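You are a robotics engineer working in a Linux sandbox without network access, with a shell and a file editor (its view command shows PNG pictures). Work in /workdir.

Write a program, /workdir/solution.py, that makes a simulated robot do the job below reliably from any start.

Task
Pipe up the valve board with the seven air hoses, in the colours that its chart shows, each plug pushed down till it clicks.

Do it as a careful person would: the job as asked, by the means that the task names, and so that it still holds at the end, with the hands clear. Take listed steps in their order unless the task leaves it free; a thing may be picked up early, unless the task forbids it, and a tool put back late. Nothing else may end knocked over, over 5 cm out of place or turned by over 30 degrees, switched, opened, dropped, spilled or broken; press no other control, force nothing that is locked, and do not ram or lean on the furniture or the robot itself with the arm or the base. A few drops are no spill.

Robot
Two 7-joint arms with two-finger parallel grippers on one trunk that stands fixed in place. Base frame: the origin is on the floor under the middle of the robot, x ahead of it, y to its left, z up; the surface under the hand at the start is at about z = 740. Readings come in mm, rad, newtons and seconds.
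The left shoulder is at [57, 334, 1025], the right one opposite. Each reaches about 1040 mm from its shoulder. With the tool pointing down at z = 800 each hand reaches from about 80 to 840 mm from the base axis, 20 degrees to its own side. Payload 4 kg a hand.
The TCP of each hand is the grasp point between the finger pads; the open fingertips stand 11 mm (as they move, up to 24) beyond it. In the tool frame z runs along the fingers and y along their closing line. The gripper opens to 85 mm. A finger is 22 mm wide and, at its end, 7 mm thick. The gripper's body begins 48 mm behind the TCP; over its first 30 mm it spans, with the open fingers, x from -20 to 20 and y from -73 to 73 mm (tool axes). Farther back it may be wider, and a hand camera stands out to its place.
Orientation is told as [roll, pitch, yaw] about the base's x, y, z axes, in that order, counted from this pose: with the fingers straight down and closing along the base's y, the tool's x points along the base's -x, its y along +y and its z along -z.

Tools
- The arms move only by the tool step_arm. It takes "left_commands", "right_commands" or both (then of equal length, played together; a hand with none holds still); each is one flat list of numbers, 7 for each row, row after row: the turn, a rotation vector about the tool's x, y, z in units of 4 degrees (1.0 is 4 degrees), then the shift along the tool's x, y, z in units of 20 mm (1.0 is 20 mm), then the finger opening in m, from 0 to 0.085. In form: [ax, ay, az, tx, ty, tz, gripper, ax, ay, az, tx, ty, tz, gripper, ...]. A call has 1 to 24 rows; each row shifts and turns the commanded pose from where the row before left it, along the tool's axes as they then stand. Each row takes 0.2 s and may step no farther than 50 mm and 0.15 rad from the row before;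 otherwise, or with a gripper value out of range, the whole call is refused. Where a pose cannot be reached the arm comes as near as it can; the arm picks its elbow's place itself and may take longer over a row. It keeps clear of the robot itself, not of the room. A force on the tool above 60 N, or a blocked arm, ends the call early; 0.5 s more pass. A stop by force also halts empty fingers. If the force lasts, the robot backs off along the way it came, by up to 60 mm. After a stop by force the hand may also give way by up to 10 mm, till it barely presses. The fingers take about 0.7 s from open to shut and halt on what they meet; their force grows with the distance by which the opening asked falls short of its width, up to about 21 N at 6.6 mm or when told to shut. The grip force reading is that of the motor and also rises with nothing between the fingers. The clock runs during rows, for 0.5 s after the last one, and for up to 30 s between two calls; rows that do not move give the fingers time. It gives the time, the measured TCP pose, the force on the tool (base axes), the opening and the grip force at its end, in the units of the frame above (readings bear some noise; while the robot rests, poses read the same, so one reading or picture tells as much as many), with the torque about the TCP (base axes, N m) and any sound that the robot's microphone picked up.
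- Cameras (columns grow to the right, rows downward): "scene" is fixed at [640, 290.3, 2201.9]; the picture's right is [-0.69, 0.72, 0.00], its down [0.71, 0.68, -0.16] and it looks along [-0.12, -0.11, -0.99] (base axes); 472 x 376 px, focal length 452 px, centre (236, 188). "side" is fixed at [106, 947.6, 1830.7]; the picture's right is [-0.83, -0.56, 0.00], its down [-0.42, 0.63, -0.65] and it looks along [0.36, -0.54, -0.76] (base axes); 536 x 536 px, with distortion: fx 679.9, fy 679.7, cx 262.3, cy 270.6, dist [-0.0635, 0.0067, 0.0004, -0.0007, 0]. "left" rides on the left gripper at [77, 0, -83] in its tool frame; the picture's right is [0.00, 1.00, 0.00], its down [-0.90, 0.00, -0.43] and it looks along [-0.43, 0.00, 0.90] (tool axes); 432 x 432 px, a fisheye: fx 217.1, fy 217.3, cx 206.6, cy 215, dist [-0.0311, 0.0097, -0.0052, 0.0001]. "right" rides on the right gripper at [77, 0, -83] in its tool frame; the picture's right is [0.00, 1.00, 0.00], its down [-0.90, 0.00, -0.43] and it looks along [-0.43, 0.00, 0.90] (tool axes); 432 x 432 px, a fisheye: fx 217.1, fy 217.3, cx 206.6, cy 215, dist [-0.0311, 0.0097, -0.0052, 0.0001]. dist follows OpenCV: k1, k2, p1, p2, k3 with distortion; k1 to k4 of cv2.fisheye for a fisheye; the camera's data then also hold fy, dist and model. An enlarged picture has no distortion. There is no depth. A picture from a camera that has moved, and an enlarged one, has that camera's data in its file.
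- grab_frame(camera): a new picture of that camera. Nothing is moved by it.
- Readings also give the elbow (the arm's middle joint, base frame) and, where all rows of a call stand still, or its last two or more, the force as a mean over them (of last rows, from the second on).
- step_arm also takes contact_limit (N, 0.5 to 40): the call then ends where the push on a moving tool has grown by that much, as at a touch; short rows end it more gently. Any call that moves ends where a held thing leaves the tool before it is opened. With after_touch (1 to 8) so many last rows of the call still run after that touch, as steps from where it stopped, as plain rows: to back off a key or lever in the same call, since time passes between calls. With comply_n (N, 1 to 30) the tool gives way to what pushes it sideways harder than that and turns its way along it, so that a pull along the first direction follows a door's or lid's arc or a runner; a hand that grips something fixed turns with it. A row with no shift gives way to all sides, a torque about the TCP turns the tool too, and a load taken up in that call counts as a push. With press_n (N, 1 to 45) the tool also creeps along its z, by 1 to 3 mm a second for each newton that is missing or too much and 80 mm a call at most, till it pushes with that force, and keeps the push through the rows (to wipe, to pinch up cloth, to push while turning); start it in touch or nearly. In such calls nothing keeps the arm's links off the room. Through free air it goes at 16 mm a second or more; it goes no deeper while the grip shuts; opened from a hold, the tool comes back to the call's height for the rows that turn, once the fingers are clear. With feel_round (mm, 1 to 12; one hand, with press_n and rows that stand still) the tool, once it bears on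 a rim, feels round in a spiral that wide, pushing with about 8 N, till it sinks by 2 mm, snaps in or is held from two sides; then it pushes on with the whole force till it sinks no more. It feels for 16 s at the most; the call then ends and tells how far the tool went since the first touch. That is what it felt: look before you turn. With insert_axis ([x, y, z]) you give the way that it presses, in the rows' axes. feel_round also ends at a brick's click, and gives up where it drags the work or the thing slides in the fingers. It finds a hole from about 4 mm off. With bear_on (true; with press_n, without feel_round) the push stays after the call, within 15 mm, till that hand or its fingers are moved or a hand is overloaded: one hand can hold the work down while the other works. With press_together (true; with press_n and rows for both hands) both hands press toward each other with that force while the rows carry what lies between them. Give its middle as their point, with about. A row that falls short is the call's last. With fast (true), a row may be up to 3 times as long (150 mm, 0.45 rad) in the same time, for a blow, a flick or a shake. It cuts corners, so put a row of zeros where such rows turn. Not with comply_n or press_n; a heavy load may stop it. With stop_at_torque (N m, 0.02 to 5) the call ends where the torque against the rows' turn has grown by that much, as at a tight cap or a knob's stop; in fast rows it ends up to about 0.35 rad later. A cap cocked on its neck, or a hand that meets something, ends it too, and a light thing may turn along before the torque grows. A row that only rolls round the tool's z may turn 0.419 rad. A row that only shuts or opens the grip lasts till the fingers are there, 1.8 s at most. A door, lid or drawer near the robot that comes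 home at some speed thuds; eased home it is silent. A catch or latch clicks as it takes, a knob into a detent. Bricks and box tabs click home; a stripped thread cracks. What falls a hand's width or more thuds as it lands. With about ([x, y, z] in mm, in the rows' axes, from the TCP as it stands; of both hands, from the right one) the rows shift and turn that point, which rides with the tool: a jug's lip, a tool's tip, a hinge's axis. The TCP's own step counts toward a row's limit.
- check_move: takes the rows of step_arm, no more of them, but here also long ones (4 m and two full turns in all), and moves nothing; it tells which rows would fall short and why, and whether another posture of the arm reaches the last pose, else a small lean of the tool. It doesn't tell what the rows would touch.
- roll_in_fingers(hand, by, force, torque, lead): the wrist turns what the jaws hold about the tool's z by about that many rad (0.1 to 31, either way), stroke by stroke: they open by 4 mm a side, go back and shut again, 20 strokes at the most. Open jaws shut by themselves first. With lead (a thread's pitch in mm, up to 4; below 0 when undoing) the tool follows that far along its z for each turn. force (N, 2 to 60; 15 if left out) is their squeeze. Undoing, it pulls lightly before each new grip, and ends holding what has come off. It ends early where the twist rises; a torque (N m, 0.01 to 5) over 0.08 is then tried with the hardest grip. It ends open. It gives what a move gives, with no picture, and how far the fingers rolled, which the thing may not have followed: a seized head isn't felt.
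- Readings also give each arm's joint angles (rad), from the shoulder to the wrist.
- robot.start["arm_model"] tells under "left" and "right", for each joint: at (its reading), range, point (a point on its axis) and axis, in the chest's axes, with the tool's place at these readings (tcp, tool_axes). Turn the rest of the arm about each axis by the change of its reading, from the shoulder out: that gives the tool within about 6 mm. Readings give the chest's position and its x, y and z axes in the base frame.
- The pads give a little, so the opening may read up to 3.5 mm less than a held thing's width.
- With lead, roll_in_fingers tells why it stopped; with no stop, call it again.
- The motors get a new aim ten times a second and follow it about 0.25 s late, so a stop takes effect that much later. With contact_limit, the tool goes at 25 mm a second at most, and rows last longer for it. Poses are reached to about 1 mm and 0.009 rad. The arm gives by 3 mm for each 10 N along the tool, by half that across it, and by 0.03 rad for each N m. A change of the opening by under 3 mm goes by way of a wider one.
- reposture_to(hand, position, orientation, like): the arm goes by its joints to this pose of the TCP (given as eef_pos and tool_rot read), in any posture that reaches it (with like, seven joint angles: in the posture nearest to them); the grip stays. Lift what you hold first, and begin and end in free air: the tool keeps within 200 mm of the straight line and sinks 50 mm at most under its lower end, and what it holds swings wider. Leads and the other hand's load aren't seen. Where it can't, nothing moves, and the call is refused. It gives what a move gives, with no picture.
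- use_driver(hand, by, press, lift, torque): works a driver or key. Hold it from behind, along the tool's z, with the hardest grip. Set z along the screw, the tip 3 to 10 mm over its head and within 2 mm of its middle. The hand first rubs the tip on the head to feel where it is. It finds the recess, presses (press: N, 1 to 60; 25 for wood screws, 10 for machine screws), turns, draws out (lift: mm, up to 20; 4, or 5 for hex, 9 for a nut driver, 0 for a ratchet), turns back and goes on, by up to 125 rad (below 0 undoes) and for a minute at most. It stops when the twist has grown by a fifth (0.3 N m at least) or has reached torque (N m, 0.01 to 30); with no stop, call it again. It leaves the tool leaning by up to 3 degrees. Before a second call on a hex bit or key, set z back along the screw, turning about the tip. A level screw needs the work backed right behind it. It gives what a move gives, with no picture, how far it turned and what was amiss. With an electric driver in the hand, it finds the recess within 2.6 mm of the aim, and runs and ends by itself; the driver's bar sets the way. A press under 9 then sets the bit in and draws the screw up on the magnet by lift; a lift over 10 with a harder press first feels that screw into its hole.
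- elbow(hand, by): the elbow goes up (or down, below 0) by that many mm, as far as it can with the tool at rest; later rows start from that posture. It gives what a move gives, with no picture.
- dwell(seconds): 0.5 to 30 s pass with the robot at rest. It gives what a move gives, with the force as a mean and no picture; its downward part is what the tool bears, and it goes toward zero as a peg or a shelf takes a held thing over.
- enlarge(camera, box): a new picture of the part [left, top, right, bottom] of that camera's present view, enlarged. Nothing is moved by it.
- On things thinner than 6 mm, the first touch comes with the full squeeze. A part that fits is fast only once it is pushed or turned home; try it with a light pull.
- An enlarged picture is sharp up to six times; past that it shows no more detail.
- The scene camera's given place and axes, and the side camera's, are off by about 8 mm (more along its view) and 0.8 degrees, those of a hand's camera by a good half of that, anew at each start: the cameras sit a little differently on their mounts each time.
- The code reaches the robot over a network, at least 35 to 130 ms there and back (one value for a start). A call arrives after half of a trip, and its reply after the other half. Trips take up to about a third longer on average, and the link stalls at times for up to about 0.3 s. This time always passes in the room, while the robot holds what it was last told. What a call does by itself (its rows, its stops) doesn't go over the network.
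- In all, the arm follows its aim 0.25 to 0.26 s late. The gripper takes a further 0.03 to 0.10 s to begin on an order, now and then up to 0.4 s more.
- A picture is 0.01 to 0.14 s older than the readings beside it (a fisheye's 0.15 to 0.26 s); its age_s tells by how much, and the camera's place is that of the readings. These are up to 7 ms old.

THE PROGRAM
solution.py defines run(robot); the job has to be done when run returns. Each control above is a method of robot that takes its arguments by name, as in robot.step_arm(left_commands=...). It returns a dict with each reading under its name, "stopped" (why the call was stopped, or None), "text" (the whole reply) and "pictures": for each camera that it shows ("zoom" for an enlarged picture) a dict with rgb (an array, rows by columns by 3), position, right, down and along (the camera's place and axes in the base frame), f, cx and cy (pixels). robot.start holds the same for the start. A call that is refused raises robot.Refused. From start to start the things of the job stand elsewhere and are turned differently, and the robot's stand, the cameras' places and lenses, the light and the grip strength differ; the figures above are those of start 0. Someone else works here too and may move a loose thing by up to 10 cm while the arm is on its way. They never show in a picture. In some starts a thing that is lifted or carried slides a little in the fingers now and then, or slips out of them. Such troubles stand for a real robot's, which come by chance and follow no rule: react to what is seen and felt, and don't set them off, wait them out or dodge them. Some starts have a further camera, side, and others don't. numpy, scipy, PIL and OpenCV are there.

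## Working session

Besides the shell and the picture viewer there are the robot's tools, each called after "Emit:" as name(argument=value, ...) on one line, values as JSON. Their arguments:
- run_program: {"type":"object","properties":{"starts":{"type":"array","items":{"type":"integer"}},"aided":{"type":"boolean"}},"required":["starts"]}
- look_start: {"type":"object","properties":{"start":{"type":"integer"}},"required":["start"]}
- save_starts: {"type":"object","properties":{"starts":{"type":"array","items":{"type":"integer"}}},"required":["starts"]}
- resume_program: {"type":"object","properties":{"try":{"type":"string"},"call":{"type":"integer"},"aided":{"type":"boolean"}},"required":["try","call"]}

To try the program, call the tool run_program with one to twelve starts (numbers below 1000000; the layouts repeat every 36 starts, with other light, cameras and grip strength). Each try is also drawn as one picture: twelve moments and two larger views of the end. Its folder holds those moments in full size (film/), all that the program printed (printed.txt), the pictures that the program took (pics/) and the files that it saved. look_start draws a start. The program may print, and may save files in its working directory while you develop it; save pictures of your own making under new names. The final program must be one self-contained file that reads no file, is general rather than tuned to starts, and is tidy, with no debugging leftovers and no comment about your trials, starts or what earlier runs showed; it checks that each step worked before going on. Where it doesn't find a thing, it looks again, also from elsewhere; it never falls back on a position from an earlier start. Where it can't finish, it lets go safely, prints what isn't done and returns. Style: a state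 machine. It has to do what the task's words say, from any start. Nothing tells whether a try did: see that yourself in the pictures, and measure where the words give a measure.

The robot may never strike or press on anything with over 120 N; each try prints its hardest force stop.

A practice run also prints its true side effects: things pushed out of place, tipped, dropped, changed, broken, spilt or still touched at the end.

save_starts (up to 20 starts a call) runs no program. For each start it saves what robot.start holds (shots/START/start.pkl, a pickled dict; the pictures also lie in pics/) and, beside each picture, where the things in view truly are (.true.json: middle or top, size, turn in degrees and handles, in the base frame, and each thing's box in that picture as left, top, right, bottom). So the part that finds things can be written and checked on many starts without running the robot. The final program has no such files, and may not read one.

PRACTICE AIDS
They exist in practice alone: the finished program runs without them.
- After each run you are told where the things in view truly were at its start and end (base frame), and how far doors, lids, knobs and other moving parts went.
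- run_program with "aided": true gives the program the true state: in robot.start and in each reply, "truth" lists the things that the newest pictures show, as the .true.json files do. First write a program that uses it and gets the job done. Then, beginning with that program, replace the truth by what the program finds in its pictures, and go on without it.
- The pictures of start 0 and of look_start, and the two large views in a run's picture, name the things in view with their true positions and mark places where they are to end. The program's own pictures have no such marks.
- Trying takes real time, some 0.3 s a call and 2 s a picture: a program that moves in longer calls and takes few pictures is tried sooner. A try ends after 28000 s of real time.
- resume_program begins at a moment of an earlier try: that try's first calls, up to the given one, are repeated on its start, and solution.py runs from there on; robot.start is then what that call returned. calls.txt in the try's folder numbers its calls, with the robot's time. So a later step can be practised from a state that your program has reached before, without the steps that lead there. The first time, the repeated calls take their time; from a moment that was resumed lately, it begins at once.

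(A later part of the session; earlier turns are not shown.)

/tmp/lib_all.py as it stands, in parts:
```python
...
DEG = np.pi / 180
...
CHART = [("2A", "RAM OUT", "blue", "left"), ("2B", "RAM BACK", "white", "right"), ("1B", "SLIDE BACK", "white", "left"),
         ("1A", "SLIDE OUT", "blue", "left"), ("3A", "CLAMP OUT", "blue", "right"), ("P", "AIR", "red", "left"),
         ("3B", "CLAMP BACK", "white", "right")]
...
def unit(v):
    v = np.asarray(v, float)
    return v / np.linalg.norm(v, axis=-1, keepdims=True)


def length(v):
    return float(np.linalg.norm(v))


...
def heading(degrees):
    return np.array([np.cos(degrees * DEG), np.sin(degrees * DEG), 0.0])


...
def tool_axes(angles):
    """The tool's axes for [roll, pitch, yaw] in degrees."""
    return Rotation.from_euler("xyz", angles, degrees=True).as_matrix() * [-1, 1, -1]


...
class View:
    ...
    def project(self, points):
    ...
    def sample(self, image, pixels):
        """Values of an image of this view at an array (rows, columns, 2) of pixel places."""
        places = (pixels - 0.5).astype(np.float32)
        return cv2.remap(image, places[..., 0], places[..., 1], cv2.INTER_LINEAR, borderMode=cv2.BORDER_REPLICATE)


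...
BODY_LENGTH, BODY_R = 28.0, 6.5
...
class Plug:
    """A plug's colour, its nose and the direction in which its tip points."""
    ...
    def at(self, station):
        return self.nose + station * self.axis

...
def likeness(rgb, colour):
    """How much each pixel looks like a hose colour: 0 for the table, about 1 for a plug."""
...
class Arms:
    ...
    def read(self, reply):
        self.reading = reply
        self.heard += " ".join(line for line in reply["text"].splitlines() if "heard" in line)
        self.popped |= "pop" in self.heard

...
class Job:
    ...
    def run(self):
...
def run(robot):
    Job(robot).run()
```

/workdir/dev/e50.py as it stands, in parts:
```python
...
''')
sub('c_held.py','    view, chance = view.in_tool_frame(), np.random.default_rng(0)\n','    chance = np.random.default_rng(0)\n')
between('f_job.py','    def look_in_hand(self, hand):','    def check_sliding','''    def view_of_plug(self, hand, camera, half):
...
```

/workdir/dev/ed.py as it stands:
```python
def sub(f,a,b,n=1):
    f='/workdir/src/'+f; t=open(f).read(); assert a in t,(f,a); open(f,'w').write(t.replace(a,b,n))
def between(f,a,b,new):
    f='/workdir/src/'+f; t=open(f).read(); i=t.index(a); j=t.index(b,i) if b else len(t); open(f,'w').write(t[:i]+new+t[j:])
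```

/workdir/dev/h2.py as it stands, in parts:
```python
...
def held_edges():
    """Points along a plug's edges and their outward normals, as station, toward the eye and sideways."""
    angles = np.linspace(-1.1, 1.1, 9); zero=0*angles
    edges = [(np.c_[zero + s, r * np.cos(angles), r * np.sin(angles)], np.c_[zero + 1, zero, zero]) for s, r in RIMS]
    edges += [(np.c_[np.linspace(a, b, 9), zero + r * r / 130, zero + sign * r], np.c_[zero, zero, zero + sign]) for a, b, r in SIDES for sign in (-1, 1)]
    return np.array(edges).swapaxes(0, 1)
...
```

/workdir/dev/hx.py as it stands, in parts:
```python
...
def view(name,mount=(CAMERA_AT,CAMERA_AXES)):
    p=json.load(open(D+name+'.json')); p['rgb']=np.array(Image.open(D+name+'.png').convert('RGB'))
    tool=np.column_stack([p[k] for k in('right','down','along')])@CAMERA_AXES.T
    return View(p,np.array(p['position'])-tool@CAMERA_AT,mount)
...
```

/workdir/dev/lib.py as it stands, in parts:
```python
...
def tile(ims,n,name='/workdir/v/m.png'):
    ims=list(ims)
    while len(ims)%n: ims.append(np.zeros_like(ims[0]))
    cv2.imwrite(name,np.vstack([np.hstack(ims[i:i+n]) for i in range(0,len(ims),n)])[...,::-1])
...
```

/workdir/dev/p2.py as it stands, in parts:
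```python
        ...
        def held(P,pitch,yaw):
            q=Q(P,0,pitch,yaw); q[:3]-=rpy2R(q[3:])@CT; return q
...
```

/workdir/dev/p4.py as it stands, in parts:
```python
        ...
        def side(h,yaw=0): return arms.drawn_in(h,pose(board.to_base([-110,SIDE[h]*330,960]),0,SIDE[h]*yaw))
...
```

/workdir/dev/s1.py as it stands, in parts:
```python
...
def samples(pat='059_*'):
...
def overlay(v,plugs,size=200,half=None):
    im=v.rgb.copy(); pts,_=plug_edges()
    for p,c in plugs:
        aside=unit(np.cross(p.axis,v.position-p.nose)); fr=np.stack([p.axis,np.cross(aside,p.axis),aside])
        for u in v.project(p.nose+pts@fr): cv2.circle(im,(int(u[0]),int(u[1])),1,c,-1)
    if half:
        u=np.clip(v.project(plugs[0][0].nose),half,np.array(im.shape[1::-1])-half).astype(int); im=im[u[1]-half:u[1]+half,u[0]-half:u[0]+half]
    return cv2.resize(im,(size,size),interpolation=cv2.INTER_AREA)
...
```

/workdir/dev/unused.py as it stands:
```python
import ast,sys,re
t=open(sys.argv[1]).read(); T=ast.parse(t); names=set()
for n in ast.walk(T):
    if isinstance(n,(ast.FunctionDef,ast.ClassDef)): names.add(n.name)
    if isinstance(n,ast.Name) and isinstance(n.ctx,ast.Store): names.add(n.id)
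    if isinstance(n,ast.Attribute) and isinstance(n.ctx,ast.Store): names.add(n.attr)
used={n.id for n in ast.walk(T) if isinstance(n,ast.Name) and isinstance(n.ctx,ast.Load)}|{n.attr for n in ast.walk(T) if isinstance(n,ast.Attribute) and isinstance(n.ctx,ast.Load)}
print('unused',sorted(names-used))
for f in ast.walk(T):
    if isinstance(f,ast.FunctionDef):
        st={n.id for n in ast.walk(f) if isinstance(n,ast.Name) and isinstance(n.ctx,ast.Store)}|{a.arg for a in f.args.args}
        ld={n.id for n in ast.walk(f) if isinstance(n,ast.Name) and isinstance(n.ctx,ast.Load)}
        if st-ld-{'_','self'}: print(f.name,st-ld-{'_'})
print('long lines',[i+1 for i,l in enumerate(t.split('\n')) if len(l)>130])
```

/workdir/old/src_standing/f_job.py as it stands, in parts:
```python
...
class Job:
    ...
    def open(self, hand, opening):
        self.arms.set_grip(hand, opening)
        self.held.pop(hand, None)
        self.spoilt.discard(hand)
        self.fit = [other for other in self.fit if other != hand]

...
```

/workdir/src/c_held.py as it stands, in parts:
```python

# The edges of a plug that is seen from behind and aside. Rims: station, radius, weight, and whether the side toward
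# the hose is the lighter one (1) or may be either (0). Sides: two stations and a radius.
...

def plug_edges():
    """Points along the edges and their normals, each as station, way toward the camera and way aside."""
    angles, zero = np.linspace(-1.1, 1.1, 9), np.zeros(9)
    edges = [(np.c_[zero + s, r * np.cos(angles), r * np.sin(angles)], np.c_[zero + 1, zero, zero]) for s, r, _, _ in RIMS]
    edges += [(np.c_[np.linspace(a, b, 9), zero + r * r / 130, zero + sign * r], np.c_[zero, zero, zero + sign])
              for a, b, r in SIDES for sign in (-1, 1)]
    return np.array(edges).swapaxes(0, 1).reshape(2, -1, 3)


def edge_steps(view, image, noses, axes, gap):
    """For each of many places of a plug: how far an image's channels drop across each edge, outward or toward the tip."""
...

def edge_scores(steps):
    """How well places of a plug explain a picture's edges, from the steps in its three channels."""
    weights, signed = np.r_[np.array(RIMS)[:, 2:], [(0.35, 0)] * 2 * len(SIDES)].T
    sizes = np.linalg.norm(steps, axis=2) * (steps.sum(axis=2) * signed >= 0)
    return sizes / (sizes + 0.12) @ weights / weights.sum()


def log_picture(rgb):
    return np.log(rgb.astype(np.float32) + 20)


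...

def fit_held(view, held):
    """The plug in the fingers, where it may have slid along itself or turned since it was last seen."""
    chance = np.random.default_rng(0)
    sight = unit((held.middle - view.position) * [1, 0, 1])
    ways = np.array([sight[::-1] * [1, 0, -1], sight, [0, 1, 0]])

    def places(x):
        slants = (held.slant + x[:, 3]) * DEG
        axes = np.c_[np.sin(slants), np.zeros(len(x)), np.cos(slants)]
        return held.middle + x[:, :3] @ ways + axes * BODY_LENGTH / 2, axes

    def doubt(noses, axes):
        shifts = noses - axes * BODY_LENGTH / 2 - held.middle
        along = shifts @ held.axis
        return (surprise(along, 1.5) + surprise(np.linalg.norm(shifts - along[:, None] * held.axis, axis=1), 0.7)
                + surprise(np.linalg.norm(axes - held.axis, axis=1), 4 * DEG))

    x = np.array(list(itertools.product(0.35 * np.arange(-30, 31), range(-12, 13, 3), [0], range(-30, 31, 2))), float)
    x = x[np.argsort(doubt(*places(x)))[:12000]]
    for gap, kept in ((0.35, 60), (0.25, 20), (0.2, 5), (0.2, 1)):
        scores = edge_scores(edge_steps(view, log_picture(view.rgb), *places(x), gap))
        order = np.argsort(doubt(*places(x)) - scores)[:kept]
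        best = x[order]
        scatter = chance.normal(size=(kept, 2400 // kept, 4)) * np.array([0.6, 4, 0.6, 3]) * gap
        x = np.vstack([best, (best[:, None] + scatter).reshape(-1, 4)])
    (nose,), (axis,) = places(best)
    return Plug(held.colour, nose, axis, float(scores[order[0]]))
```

View /workdir/v/m.png

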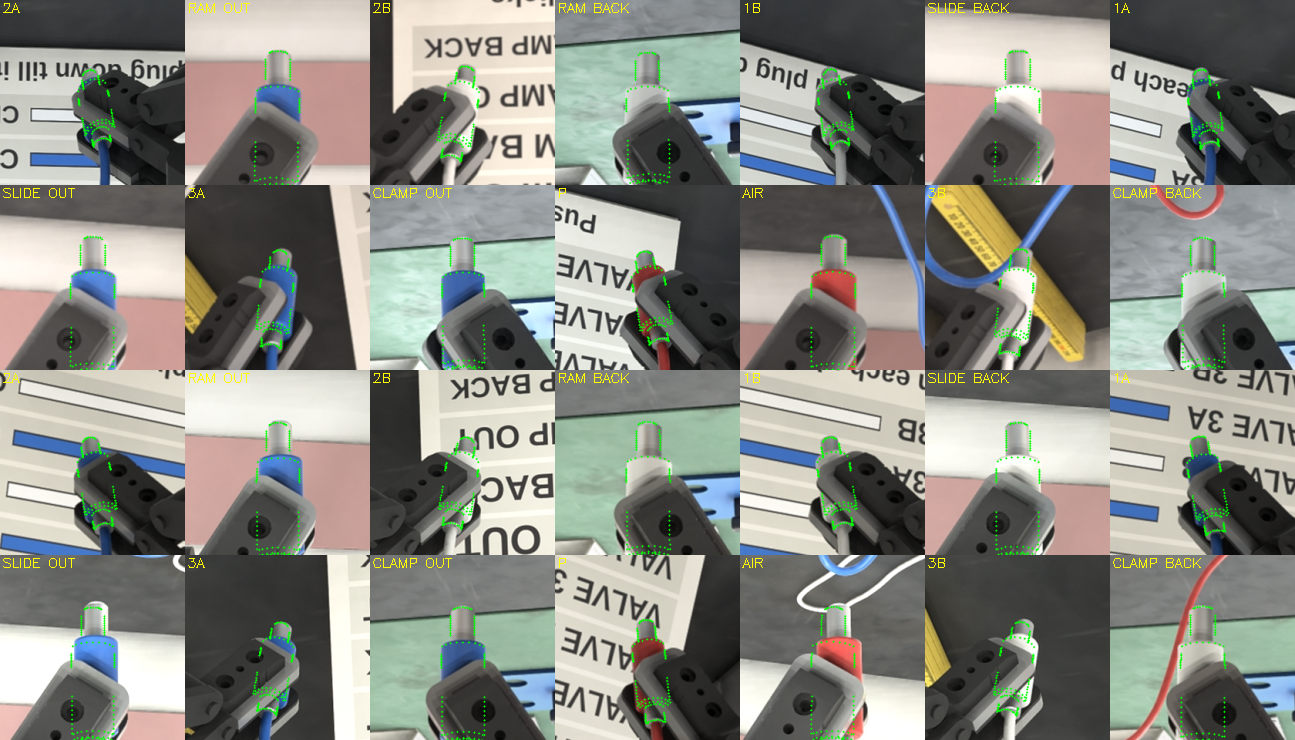

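```bash
cd /workdir && cat > dev/e51.py <<'E'
from ed import *
between('c_held.py','# The edges of a plug','def plug_edges','''# The edges of a plug that is seen from behind or aside. Rims: station and radius. Sides: two stations and a radius.
RIMS = ((11.6, 2.9), (-0.6, 6.6), (-26.7, 6.0), (-28.3, 5.9), (-28.1, 3.7), (-34.7, 3.35))
SIDES = ((4, 10, 3.5), (-6, -2, 6.25), (-26, -15, 6.0), (-34, -30, 3.55))
LIGHTER_BEHIND = np.array([0, 0, 1, 0, 0, 1] + [0] * 8)  # the edges whose side toward the hose is the lighter one
WHOLE_PLUG = np.array([0.6, 1.5, 0.7, 0.7, 0.7, 1.5] + [0.35] * 8)  # the edges' weights in a look between the fingers
PLUG_FRONT = np.array([1.0, 1.5, 0, 0, 0, 0, 1.0, 1.0, 0.7, 0.7, 0, 0, 0, 0])  # and in a look past one of them


''')
sub('c_held.py','for s, r, _, _ in RIMS','for s, r in RIMS')
between('c_held.py','def edge_scores','def log_picture','''def edge_scores(steps, weights):
    """How well places of a plug explain a picture's edges, from the steps in its three channels."""
    sizes = np.linalg.norm(steps, axis=2) * (steps.sum(axis=2) * LIGHTER_BEHIND >= 0)
    return sizes / (sizes + 0.12) @ weights / weights.sum()


''')
between('c_held.py','def fit_held(',None,'''def best_place(view, held, ways, grid, weights, firmness):
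    """Seeks a held plug over a grid of shifts along three ways and changes of slant, and then more finely."""
    chance, image = np.random.default_rng(0), log_picture(view.rgb)

    def places(x):
        slants = (held.slant + x[:, 3]) * DEG
        axes = np.c_[np.sin(slants), np.zeros(len(x)), np.cos(slants)]
        return held.middle + x[:, :3] @ ways + axes * BODY_LENGTH / 2, axes

    def doubt(noses, axes):
        shifts = noses - axes * BODY_LENGTH / 2 - held.middle
        along = shifts @ held.axis
        across = np.linalg.norm(shifts - along[:, None] * held.axis, axis=1)
        turned = np.linalg.norm(axes - held.axis, axis=1) / DEG
        return firmness * np.log1p(np.square([along / 1.5, across / 0.7, turned / 4])).sum(axis=0)

    x = np.array(list(itertools.product(*grid)), float)
    x = x[np.argsort(doubt(*places(x)))[:12000]]
    for gap, kept in ((0.35, 60), (0.25, 20), (0.2, 5), (0.2, 1)):
        scores = edge_scores(edge_steps(view, image, *places(x), gap), weights)
        order = np.argsort(doubt(*places(x)) - scores)[:kept]
        best = x[order]
        scatter = chance.normal(size=(kept, 2400 // kept, 4)) * np.array([0.6, 4, 0.6, 3]) * gap
        x = np.vstack([best, (best[:, None] + scatter).reshape(-1, 4)])
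    (nose,), (axis,) = places(best)
    return Plug(held.colour, nose, axis, float(scores[order[0]]))


def fit_held(view, held):
    """The plug in a hand's own picture, where it may have slid along itself or turned since it was last seen."""
    sight = unit((held.middle - view.position) * [1, 0, 1])
    ways = np.array([sight[::-1] * [1, 0, -1], sight, [0, 1, 0]])
    return best_place(view, held, ways, (0.35 * np.arange(-30, 31), range(-12, 13, 3), [0], range(-30, 31, 2)), WHOLE_PLUG, 0.02)


def fit_from_side(view, held):
    """The plug in the other hand's picture, where its front stands out beyond the fingers."""
    ways, steps = np.array([held.axis, held.axis[::-1] * [1, 0, -1], [0, 0, 0]]), 0.7 * np.arange(-12, 13)
    return best_place(view, held, ways, (steps, steps, [0], range(-24, 49, 4)), PLUG_FRONT, 0.004)
''')
t=open('/workdir/src/c_held.py').read()
import re,subprocess
print(subprocess.run('grep -n "surprise\|edge_scores\|RIMS" /workdir/src/*.py',shell=True,capture_output=True,text=True).stdout)
E
./py dev/e51.py; cat > dev/s2.py <<'E'
from s1 import *
import re,sys
S=[s for s in samples(sys.argv[1] if len(sys.argv)>1 else '059_*') if s['port'] not in [l[0] for l in CHART]]; ims=[]; E=[]
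for s in S:
    t0=time.time(); h=s['held']; side=fit_from_side(s['side'],h); own=fit_held(s['own'],side); own0=fit_held(s['own'],h); dt=time.time()-t0
    M=tool_axes([0,-h.slant,0]); d=lambda p:(M@(p.at(6)-h.at(6)))[[0,2]]
    log=open('/workdir/runs/%s/notes.txt'%s['run']).read().splitlines(); yaw=[float(re.search(r'cylinder .* (-?\d+) -?\d+$',l)[1]) for l in log if int(l.split()[0])>=s['call'] and ' cylinder ' in l][0]
    ins=[l for l in log if int(l.split()[0])>s['call'] and re.search(r' (felt|pushed) '+s['port'],l)][0]; v=np.array(re.search(r'\[([^\]]*)\]',ins)[1].split(),float); along=-v@heading(yaw)
    tr=(M@((np.array(s['truth']['centre'])-s['q'][:3])@tool_axes(s['q'][3:])-side.at(-11.5)))[[0,2]] if s['truth'] else None
    E.append([along,d(side)[0],d(own)[0],d(own0)[0]])
    print(s['run'][9:],'%-10s'%s['port'],'side',np.round(d(side),1),'%+3.0f %.2f'%(side.slant-h.slant,side.score),'own',np.round(d(own),1),'%+3.0f %.2f/%.2f'%(own.slant-h.slant,own.score,own0.score),'| hole %+.1f'%along,'' if tr is None else 'T-side %s'%np.round(tr,1))
    ims.append(overlay(s['side'],[(side,(0,255,0))],185,90))
tile(ims,7); E=np.array(E); print(dt,'sd none/side/own/own0',E[:,0].std(),[(E[:,0]-E[:,i]).std() for i in (1,2,3)],[(E[:,0]-E[:,i]).mean() for i in (1,2,3)])
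E
./py dev/s2.py
```

```text
/workdir/src/c_hanging.py:35:    outline = np.delete(steps[..., 3], range(1, len(RIMS)), axis=1)
/workdir/src/c_hanging.py:36:    return 0.6 * edge_scores(steps[..., :3]) + 0.4 * np.mean(outline / (np.abs(outline) + 0.12), axis=1)
/workdir/src/c_held.py:4:RIMS = ((11.6, 2.9), (-0.6, 6.6), (-26.7, 6.0), (-28.3, 5.9), (-28.1, 3.7), (-34.7, 3.35))
/workdir/src/c_held.py:14:    edges = [(np.c_[zero + s, r * np.cos(angles), r * np.sin(angles)], np.c_[zero + 1, zero, zero]) for s, r in RIMS]
/workdir/src/c_held.py:30:def edge_scores(steps, weights):
/workdir/src/c_held.py:40:def surprise(off, usual):
/workdir/src/c_held.py:63:        scores = edge_scores(edge_steps(view, image, *places(x), gap), weights)

111 RAM OUT    side [ 0.2 -0.4]  +0 0.60 own [-0.  0.]  +0 0.72/0.73 | hole +0.0 T-side [-0.6  0.7]
111 RAM BACK   side [-19.1  15.4] +50 0.58 own [-23.1  13.1] +53 0.57/0.70 | hole -0.2 T-side [ 5.8 -8.8]
111 SLIDE BACK side [ 0.1 -0.5]  +0 0.55 own [0.3 0.3]  -1 0.69/0.68 | hole +2.2 
111 SLIDE OUT  side [ 0.3 -0.6]  -1 0.55 own [-0.3  0.1]  +0 0.71/0.71 | hole -0.4 T-side [0.2 0.5]
111 CLAMP OUT  side [ 0.1 -0.5]  -1 0.72 own [-0.7 -0.1]  +1 0.76/0.76 | hole +1.4 T-side [0.  0.2]
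111 AIR        side [ 0.3 -0.7]  -0 0.79 own [0. 0.]  -0 0.74/0.75 | hole +0.0 T-side [ 0.4 -0.2]
111 CLAMP BACK side [-0.4 -0.5]  +1 0.63 own [-0.5 -0.1]  +0 0.69/0.68 | hole -0.7 
112 RAM OUT    side [ 0.4 -0.9]  +1 0.69 own [-0.2 -0.1]  +1 0.75/0.76 | hole +0.2 T-side [0.3 0.3]
112 RAM BACK   side [-11.4   6.6] +10 0.67 own [-5.4  3.1]  -7 0.62/0.67 | hole +0.1 
112 SLIDE BACK side [ 2.4 -0.4]  -2 0.60 own [ 2.3 -0.2]  -2 0.69/0.69 | hole +2.5 
112 SLIDE OUT  side [ 0.8 -0.2]  -3 0.66 own [0.2 0.4]  -2 0.76/0.75 | hole -0.8 T-side [-0.1 -0.1]
112 CLAMP OUT  side [ 1.9 -1.1]  -0 0.76 own [ 1.  -0.4]  +1 0.72/0.75 | hole +0.8 T-side [0.1 0.5]
112 AIR        side [ 0.7 -0.3]  -2 0.74 own [0.1 0.1]  -1 0.76/0.76 | hole +1.0 T-side [ 0.5 -0.4]
112 CLAMP BACK side [ 0.6 -0.8]  +3 0.60 own [ 0.6 -0.6]  +2 0.68/0.70 | hole +0.2 T-side [-0.4  0.5]
114 RAM OUT    side [ 0.1 -0.4]  -0 0.65 own [-0.7 -0.1]  +1 0.73/0.73 | hole +0.2 T-side [-0.6 -0. ]
114 RAM BACK   side [ 0.8 -1.5]  +1 0.52 own [ 0.3 -0.7]  +1 0.71/0.72 | hole +0.9 T-side [-0.5  1.1]
114 SLIDE BACK side [ 0.5 -0.7]  +2 0.43 own [ 0.8 -0.3]  +1 0.66/0.67 | hole +0.4 
114 SLIDE OUT  side [ 1.  -0.3]  -1 0.82 own [0.3 0. ]  -1 0.74/0.74 | hole +0.2 T-side [0.  0.2]
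114 CLAMP OUT  side [ 1.7 -0.2]  -4 0.73 own [ 0.4 -0.1]  +0 0.78/0.78 | hole +2.2 T-side [-0.2 -0.3]
114 AIR        side [ 0.3 -0.5]  -1 0.80 own [-0.5 -0.1]  +1 0.79/0.79 | hole +0.2 T-side [0.2 0.5]
114 CLAMP BACK side [ 1.  -0.6]  +0 0.70 own [ 1.  -0.2]  -0 0.69/0.70 | hole +4.0 
116 RAM OUT    side [ 1.  -0.4]  +1 0.70 own [-0.4 -0.5]  +3 0.74/0.75 | hole +0.7 T-side [-0.   0.5]
116 RAM BACK   side [-11.2   4.2] +11 0.63 own [-5.   3.3]  -6 0.65/0.70 | hole +0.3 
116 SLIDE BACK side [ 0.2 -0.2]  +1 0.60 own [-0.2  0. ]  +2 0.68/0.68 | hole -0.2 
116 SLIDE OUT  side [ 1.2 -0.8]  +2 0.68 own [ 0.9 -0.6]  +2 0.73/0.76 | hole +1.3 T-side [-0.5  0.2]
116 CLAMP OUT  side [ 0.3 -0.8]  +1 0.77 own [ 0.1 -0.1]  +1 0.71/0.72 | hole +1.5 T-side [0.  0.7]
116 AIR        side [-0.2 -0.7]  +4 0.82 own [-0.5 -0.6]  +4 0.77/0.77 | hole +0.3 T-side [-0.7 -0.4]
116 CLAMP BACK side [ 0.4 -1.1]  +2 0.65 own [ 0.1 -0.2]  +2 0.74/0.76 | hole +0.9 T-side [0.1 0.4]
79 RAM OUT    side [ 0.5 -0.7]  -1 0.63 own [-0.3  0.2]  -1 0.76/0.75 | hole +0.5 T-side [-0.1 -0. ]
79 RAM BACK   side [0.7 0.1]  +1 0.66 own [ 0.4 -0. ]  +1 0.67/0.68 | hole +2.9 
79 SLIDE BACK side [ 0.3 -0.9]  -0 0.58 own [0.6 0.1]  -1 0.70/0.70 | hole +0.6 
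79 SLIDE OUT  side [ 0.6 -1.2]  +1 0.73 own [ 0.5 -0.4]  +1 0.77/0.79 | hole +3.8 T-side [-0.   0.8]
79 CLAMP OUT  side [-13.9   9.6] +50 0.66 own [-15.4   7.8] +49 0.65/0.76 | hole -1.6 T-side [ 1.1 -3.5]
79 AIR        side [ 0.7 -0.8]  +1 0.84 own [-0.2 -0.4]  +3 0.76/0.78 | hole +0.8 T-side [-0.3  0.2]
79 CLAMP BACK side [ 0.9 -0.5]  +2 0.68 own [ 1.  -0.3]  +1 0.65/0.68 | hole +0.7 T-side [-0.8  0.2]
98 RAM OUT    side [ 0.7 -0.9]  +0 0.63 own [ 0.2 -0.3]  +1 0.74/0.76 | hole -0.5 T-side [-0.6  0.2]
98 RAM BACK   side [-0.4  0.1]  +3 0.57 own [-0.  -0.1]  +1 0.71/0.71 | hole +2.0 T-side [-0.3  0.2]
98 SLIDE BACK side [-0.3 -0.5]  +0 0.53 own [-0.4  0.2]  +0 0.69/0.69 | hole +2.7 
98 SLIDE OUT  side [ 1.  -2.1]  -1 0.84 own [ 0.5 -1.1]  +0 0.76/0.76 | hole +2.9 T-side [0.2 0.5]
98 CLAMP OUT  side [-0.  -0.5]  -0 0.72 own [-0.6 -0. ]  +1 0.74/0.74 | hole +0.0 T-side [-0.   0.5]
98 AIR        side [ 1.6 -1.4]  +2 0.78 own [ 1.1 -1. ]  +3 0.78/0.78 | hole +0.4 T-side [-0.6  0. ]
98 CLAMP BACK side [ 0.8 -0.3]  +1 0.66 own [ 0.7 -0.2]  +1 0.66/0.68 | hole -0.0 
0.6995079517364502 sd none/side/own/own0 1.2234386218538835 [np.float64(4.146221350414947), np.float64(4.093139366872873), np.float64(1.1724184538522031)] [np.float64(1.6024479631738562), np.float64(1.7852349776147431), np.float64(0.9587499791719981)]/workdir/dev/e51.py:61: SyntaxWarning: invalid escape sequence '\|'
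  print(subprocess.run('grep -n "surprise\|edge_scores\|RIMS" /workdir/src/*.py',shell=True,capture_output=True,text=True).stdout)
```

View /workdir/v/m.png

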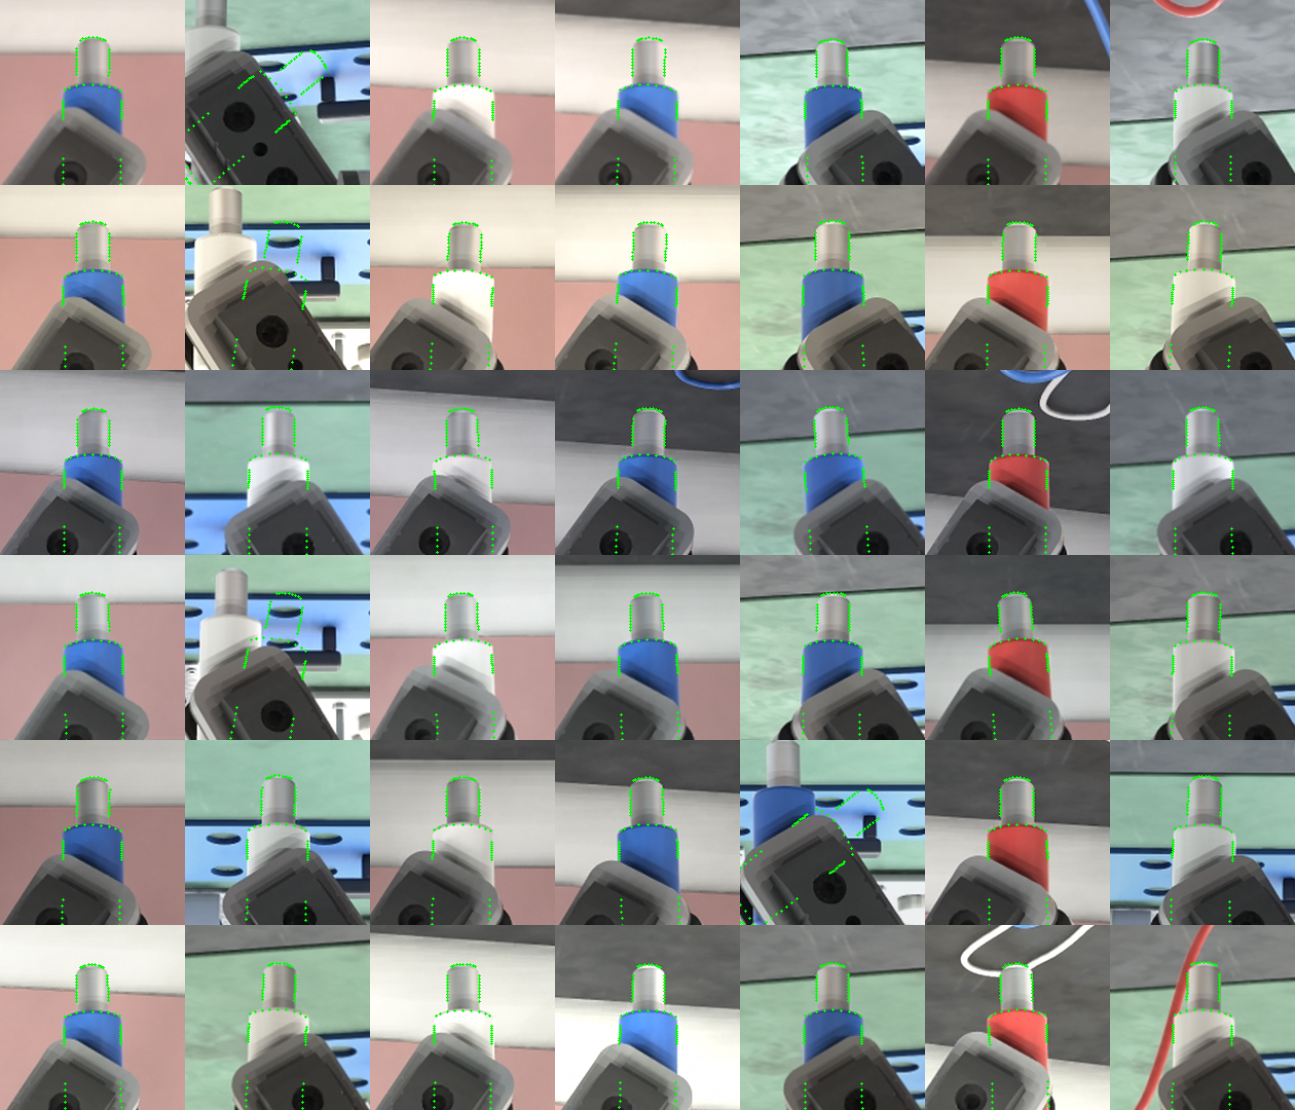

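```bash
cd /workdir && grep -n "def likeness" -A14 src/c_plugs.py; sed -n 1,40p src/c_hanging.py; git status 2>/dev/null | head -1
```

```text
68:def likeness(rgb, colour):
69-    """How much each pixel looks like a hose colour: 0 for the table, about 1 for a plug."""
70-    red, green, blue = np.moveaxis(rgb.astype(np.float32), -1, 0)
71-    if colour == "red":
72-        return np.maximum(red - np.maximum(green, blue) - 10, 0) / 130
73-    if colour == "blue":
74-        return np.maximum(blue - red - 15, 0) / 120
75-    least, most = np.minimum(np.minimum(red, green), blue), np.maximum(np.maximum(red, green), blue)
76-    return np.maximum(least - np.maximum(most - least - 20, 0) - 80, 0) / 140
77-
78-
79-def plug_masks(yaw, cell):
80-    """Filters about the middle of a plug's body that lies along a yaw: its quarters, and its surroundings."""
81-    half = int(24 / cell)
82-    spots = np.dstack(np.mgrid[-half:half + 1, -half:half + 1]) * cell


def novelty(view, before):
    """How much each pixel of an enlarged view differs from an earlier view from about the same place."""
    now = view.rgb.astype(np.float32)
    behind = view.sample(before.rgb.astype(np.float32), before.project(view.position + 350 * view.rays()))
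    behind *= np.median((now + 1) / (behind + 1))
    try:
        warp = cv2.findTransformECC(now.mean(axis=2), behind.mean(axis=2), np.eye(2, 3, dtype=np.float32), cv2.MOTION_AFFINE,
                                    (cv2.TERM_CRITERIA_COUNT, 8, 0), None, 3)[1]
        behind = cv2.warpAffine(behind, warp, now.shape[1::-1], flags=cv2.INTER_LINEAR | cv2.WARP_INVERSE_MAP,
                                borderMode=cv2.BORDER_REPLICATE)
    except cv2.error:
        pass
    return np.linalg.norm(cv2.GaussianBlur(log_picture(now) - log_picture(behind), (0, 0), 0.6), axis=2)


def hanging_sights(view, change, expected):
    """Lines of sight to what looks most like an upright plug near an expected place."""
    sight = unit(expected.middle - view.position)
    up, right = np.mgrid[-36:33:1.0, -100:100:1.0]
    across = unit(np.cross(UP, sight))
    grid = expected.middle + up[..., None] * np.cross(sight, across) + right[..., None] * across
    pixels = view.project(grid)
    broad = cv2.morphologyEx(change, cv2.MORPH_OPEN, np.ones((5, 5), np.uint8))
    tint = view.sample(broad / (broad + 0.1), pixels) * view.shows(pixels)
    score = np.max([plug_scores(tint, cell, (-24, -12, 0, 12, 24))[0] for cell in (0.9, 1.1, 1.3)], axis=0)
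    peaks = np.argwhere((score == cv2.dilate(score, np.ones((11, 11), np.uint8))) & (score > 0.03))
    return sorted(((score[i, j], unit(grid[i, j] - view.position)) for i, j in peaks), key=lambda sight: -sight[0])[:5]


def hanging_scores(view, change, noses, axes, gap):
    """How well places of a plug explain the edges in a view and the outline of what is new in it."""
    steps = edge_steps(view, np.dstack([log_picture(view.rgb), change]), noses, axes, gap)
    outline = np.delete(steps[..., 3], range(1, len(RIMS)), axis=1)
    return 0.6 * edge_scores(steps[..., :3]) + 0.4 * np.mean(outline / (np.abs(outline) + 0.12), axis=1)


def find_hanging(views, befores, expected):
    """The plug that has come to hang near an expected place: found where its sights in two views cross, then fitted."""
```

```bash
cd /workdir && cat > dev/e52.py <<'E'
from ed import *
sub('c_hanging.py','edge_scores(steps[..., :3])','edge_scores(steps[..., :3], WHOLE_PLUG)')
between('c_held.py','def best_place(','    def places(x):','''def best_place(held, ways, grid, rate, firmness):
    """Seeks a held plug's best rated place over a grid of shifts along three ways and changes of slant, then more finely."""
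    chance = np.random.default_rng(0)

''')
sub('c_held.py','scores = edge_scores(edge_steps(view, image, *places(x), gap), weights)','scores = rate(*places(x), gap)')
between('c_held.py','def fit_held(',None,'''def fit_held(view, held):
    """The plug in a hand's own picture, where it may have slid along itself or turned since it was last seen."""
    def rate(noses, axes, gap):
        return edge_scores(edge_steps(view, log_picture(view.rgb), noses, axes, gap), WHOLE_PLUG)

    sight = unit((held.middle - view.position) * [1, 0, 1])
    ways = np.array([sight[::-1] * [1, 0, -1], sight, [0, 1, 0]])
    return best_place(held, ways, (0.35 * np.arange(-30, 31), range(-12, 13, 3), [0], range(-30, 31, 2)), rate, 0.02)


def fit_from_side(view, held):
    """The plug in the other hand's picture, where its tip and the coloured front of its body stand out beyond the fingers."""
    def rate(noses, axes, gap):
        aside = unit(np.cross(axes, view.position - noses))
        spots = np.stack([noses - 1.7 * axes + x * aside + y * np.cross(aside, axes) for x, y in ((-4, 5), (0, 6), (4, 5))], 1)
        tint = np.minimum(view.sample(likeness(view.rgb, held.colour), view.project(spots)) / 0.4, 1).mean(axis=1)
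        return edge_scores(edge_steps(view, log_picture(view.rgb), noses, axes, gap), PLUG_FRONT) * (0.3 + 0.7 * tint)

    ways, steps = np.array([held.axis, held.axis[::-1] * [1, 0, -1], [0, 0, 0]]), 0.7 * np.arange(-12, 13)
    return best_place(held, ways, (steps, steps, [0], range(-24, 49, 4)), rate, 0.004)
''')
E
./py dev/e52.py; cat > dev/s3.py <<'E'
from s1 import *
import sys
from multiprocessing import Pool
S=[s for s in samples(sys.argv[1] if len(sys.argv)>1 else '059_*') if s['port'] not in [l[0] for l in CHART]]
def one(i):
    s=S[i]; h=s['held']; base=fit_from_side(s['side'],h); sight=unit((h.middle-s['own'].position)*[1,0,1]); out=[]
    for d,a in ((7,10),(-7,-10),(-6,-35),(5,-12)):
        ax=np.array([np.sin((h.slant+a)*DEG),0,np.cos((h.slant+a)*DEG)]); p=Plug(h.colour,h.middle+d*sight+14*ax,ax); f=fit_from_side(s['side'],p)
        out.append((length(f.at(6)-base.at(6)),f.slant-base.slant,f.score))
    return base,out
if __name__=='__main__':
    R=Pool(4).map(one,range(len(S))); bad=0
    for s,(b,o) in zip(S,R):
        h=s['held']; off=length(b.at(6)-h.at(6))
        if off>2.5 or b.score<0.5 or max(x[0] for x in o)>1 or max(abs(x[1]) for x in o)>5: print(s['run'][9:],s['port'],'%.1f %+.0f %.2f'%(off,b.slant-h.slant,b.score),np.round(o,2).tolist())
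    print(np.percentile([b.score for b,_ in R],[0,10,50]),np.percentile([abs(x[1]) for _,o in R for x in o],[50,90]))
E
nproc; ./py dev/s3.py
```

```text
2
112 RAM BACK 0.9 +0 0.56 [[0.03, 0.11, 0.56], [0.01, 0.16, 0.56], [0.03, 0.25, 0.56], [1.97, 0.01, 0.56]]
114 SLIDE BACK 0.8 +1 0.43 [[0.02, -0.01, 0.43], [0.03, -0.05, 0.43], [0.03, -0.2, 0.43], [0.04, 0.19, 0.42]]
116 RAM BACK 0.6 +2 0.56 [[0.25, 10.32, 0.56], [0.05, 0.11, 0.56], [0.06, 0.07, 0.56], [0.26, 10.51, 0.55]]
[0.43 0.55 0.66] [0.13 0.37]
```

```bash
cd /workdir && ls && ls src old dev && wc -l src/* && cat final.sh build.sh && cat ed.py 2>/dev/null || true
```

```text
__pycache__
build.sh
dev
final.sh
old
pics
py
runs
shots
solution.py
src
start0
v
dev:
all.sh
an1.py
an2.py
an3.py
ba.pkl
base.py
base2.py
boards.pkl
body.py
cl.py
cl2.py
common.py
dr.py
e1.py
e2.py
e3.py
e40.py
e41.py
e42.py
e43.py
e44.py
e45.py
e46.py
e47.py
e48.py
e49.py
e50.py
e51.py
e52.py
ed.py
ends.py
f1.py
fake.py
h1.py
h10.py
h111.py
h2.py
h3.py
h4.py
h5.py
h6.py
h7.py
h8.py
h9.py
hang.py
hooks.py
hx.py
i1.py
i2.py
ik1.py
j1.py
lay.py
ld.py
lib.py
mosaic.py
n.sh
obs.pkl
p1.py
p2.py
p3.py
p4.py
pics.py
q1.py
q2.py
q3.py
rl.py
s1.py
s2.py
s3.py
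show.py
sm.py
sv.py
t1.py
t2.py
t3.py
t4.py
t5.py
t6.py
takes.py
tm.py
unused.py
w.sh
x1.py
x10.py
x11.py
x12.py
x2.py
x3.py
x4.py
x5.py
x6.py
x7.py
x8.py
x9.py

old:
final_041.py
src_033
src_038
src_041
src_043
src_051
src_handover
src_standing
src_together

src:
a_geometry.py
b_board.py
c_hanging.py
c_held.py
c_plugs.py
c_runs.py
d_arms.py
e_plan.py
f_job.py
  196 src/a_geometry.py
   78 src/b_board.py
   60 src/c_hanging.py
   91 src/c_held.py
  206 src/c_plugs.py
  126 src/c_runs.py
  250 src/d_arms.py
  196 src/e_plan.py
  593 src/f_job.py
 1796 total
#!/bin/bash
# final.sh [target]: the program without development notes
cd /workdir; python3 - ${1:-solution.py} <<'P'
import glob,re,sys
t=''.join(open(f).read() for f in sorted(glob.glob('src/[a-y]_*.py')))
t=t.replace('    def note(self, *words):\n        pass\n\n','')
t=re.sub(r'^ *self\.note\(.*\n','',t,flags=re.M)
open(sys.argv[1],'w').write(t)
P
python3 -m py_compile ${1:-solution.py} && python3 dev/unused.py ${1:-solution.py}; wc -l ${1:-solution.py}
#!/bin/bash
# build.sh ["run:call run:call ..."] [xfile] -> development build, optionally able to resume the job states saved at those calls
cd /workdir; cat src/[a-y]_*.py dev/hooks.py > solution.py
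if [ -n "$1" ]; then python3 - $1 <<'P'
import sys,pickle,base64,numpy as np
out={}
for a in sys.argv[1:]:
    run,call=a.split(':'); call=int(call); d='/workdir/runs/'+run; S=[s for s in pickle.load(open(d+'/states.pkl','rb')) if s[0]==call][0]
    log=pickle.load(open(d+'/log.pkl','rb')); st={k:v for k,v in log[0][2].items() if k!='truth'}
    st['pictures']={k:{**v,'rgb':np.zeros((432,432,0),np.uint8)} for k,v in st['pictures'].items() if k in('left','right','scene')}
    clock=[r['clock'] for _,_,r in log[:call+1] if 'clock' in r][-1]; out[clock]=(S[1],S[2],st); print(a,'resume at',S[1],clock)
t=open('solution.py').read().replace('#RESUME','RESUME=%r'%base64.b64encode(pickle.dumps(out))); open('solution.py','w').write(t)
P
fi
[ -n "$2" ] && cat dev/$2.py >> solution.py
python3 -m py_compile solution.py && wc -l solution.py
```

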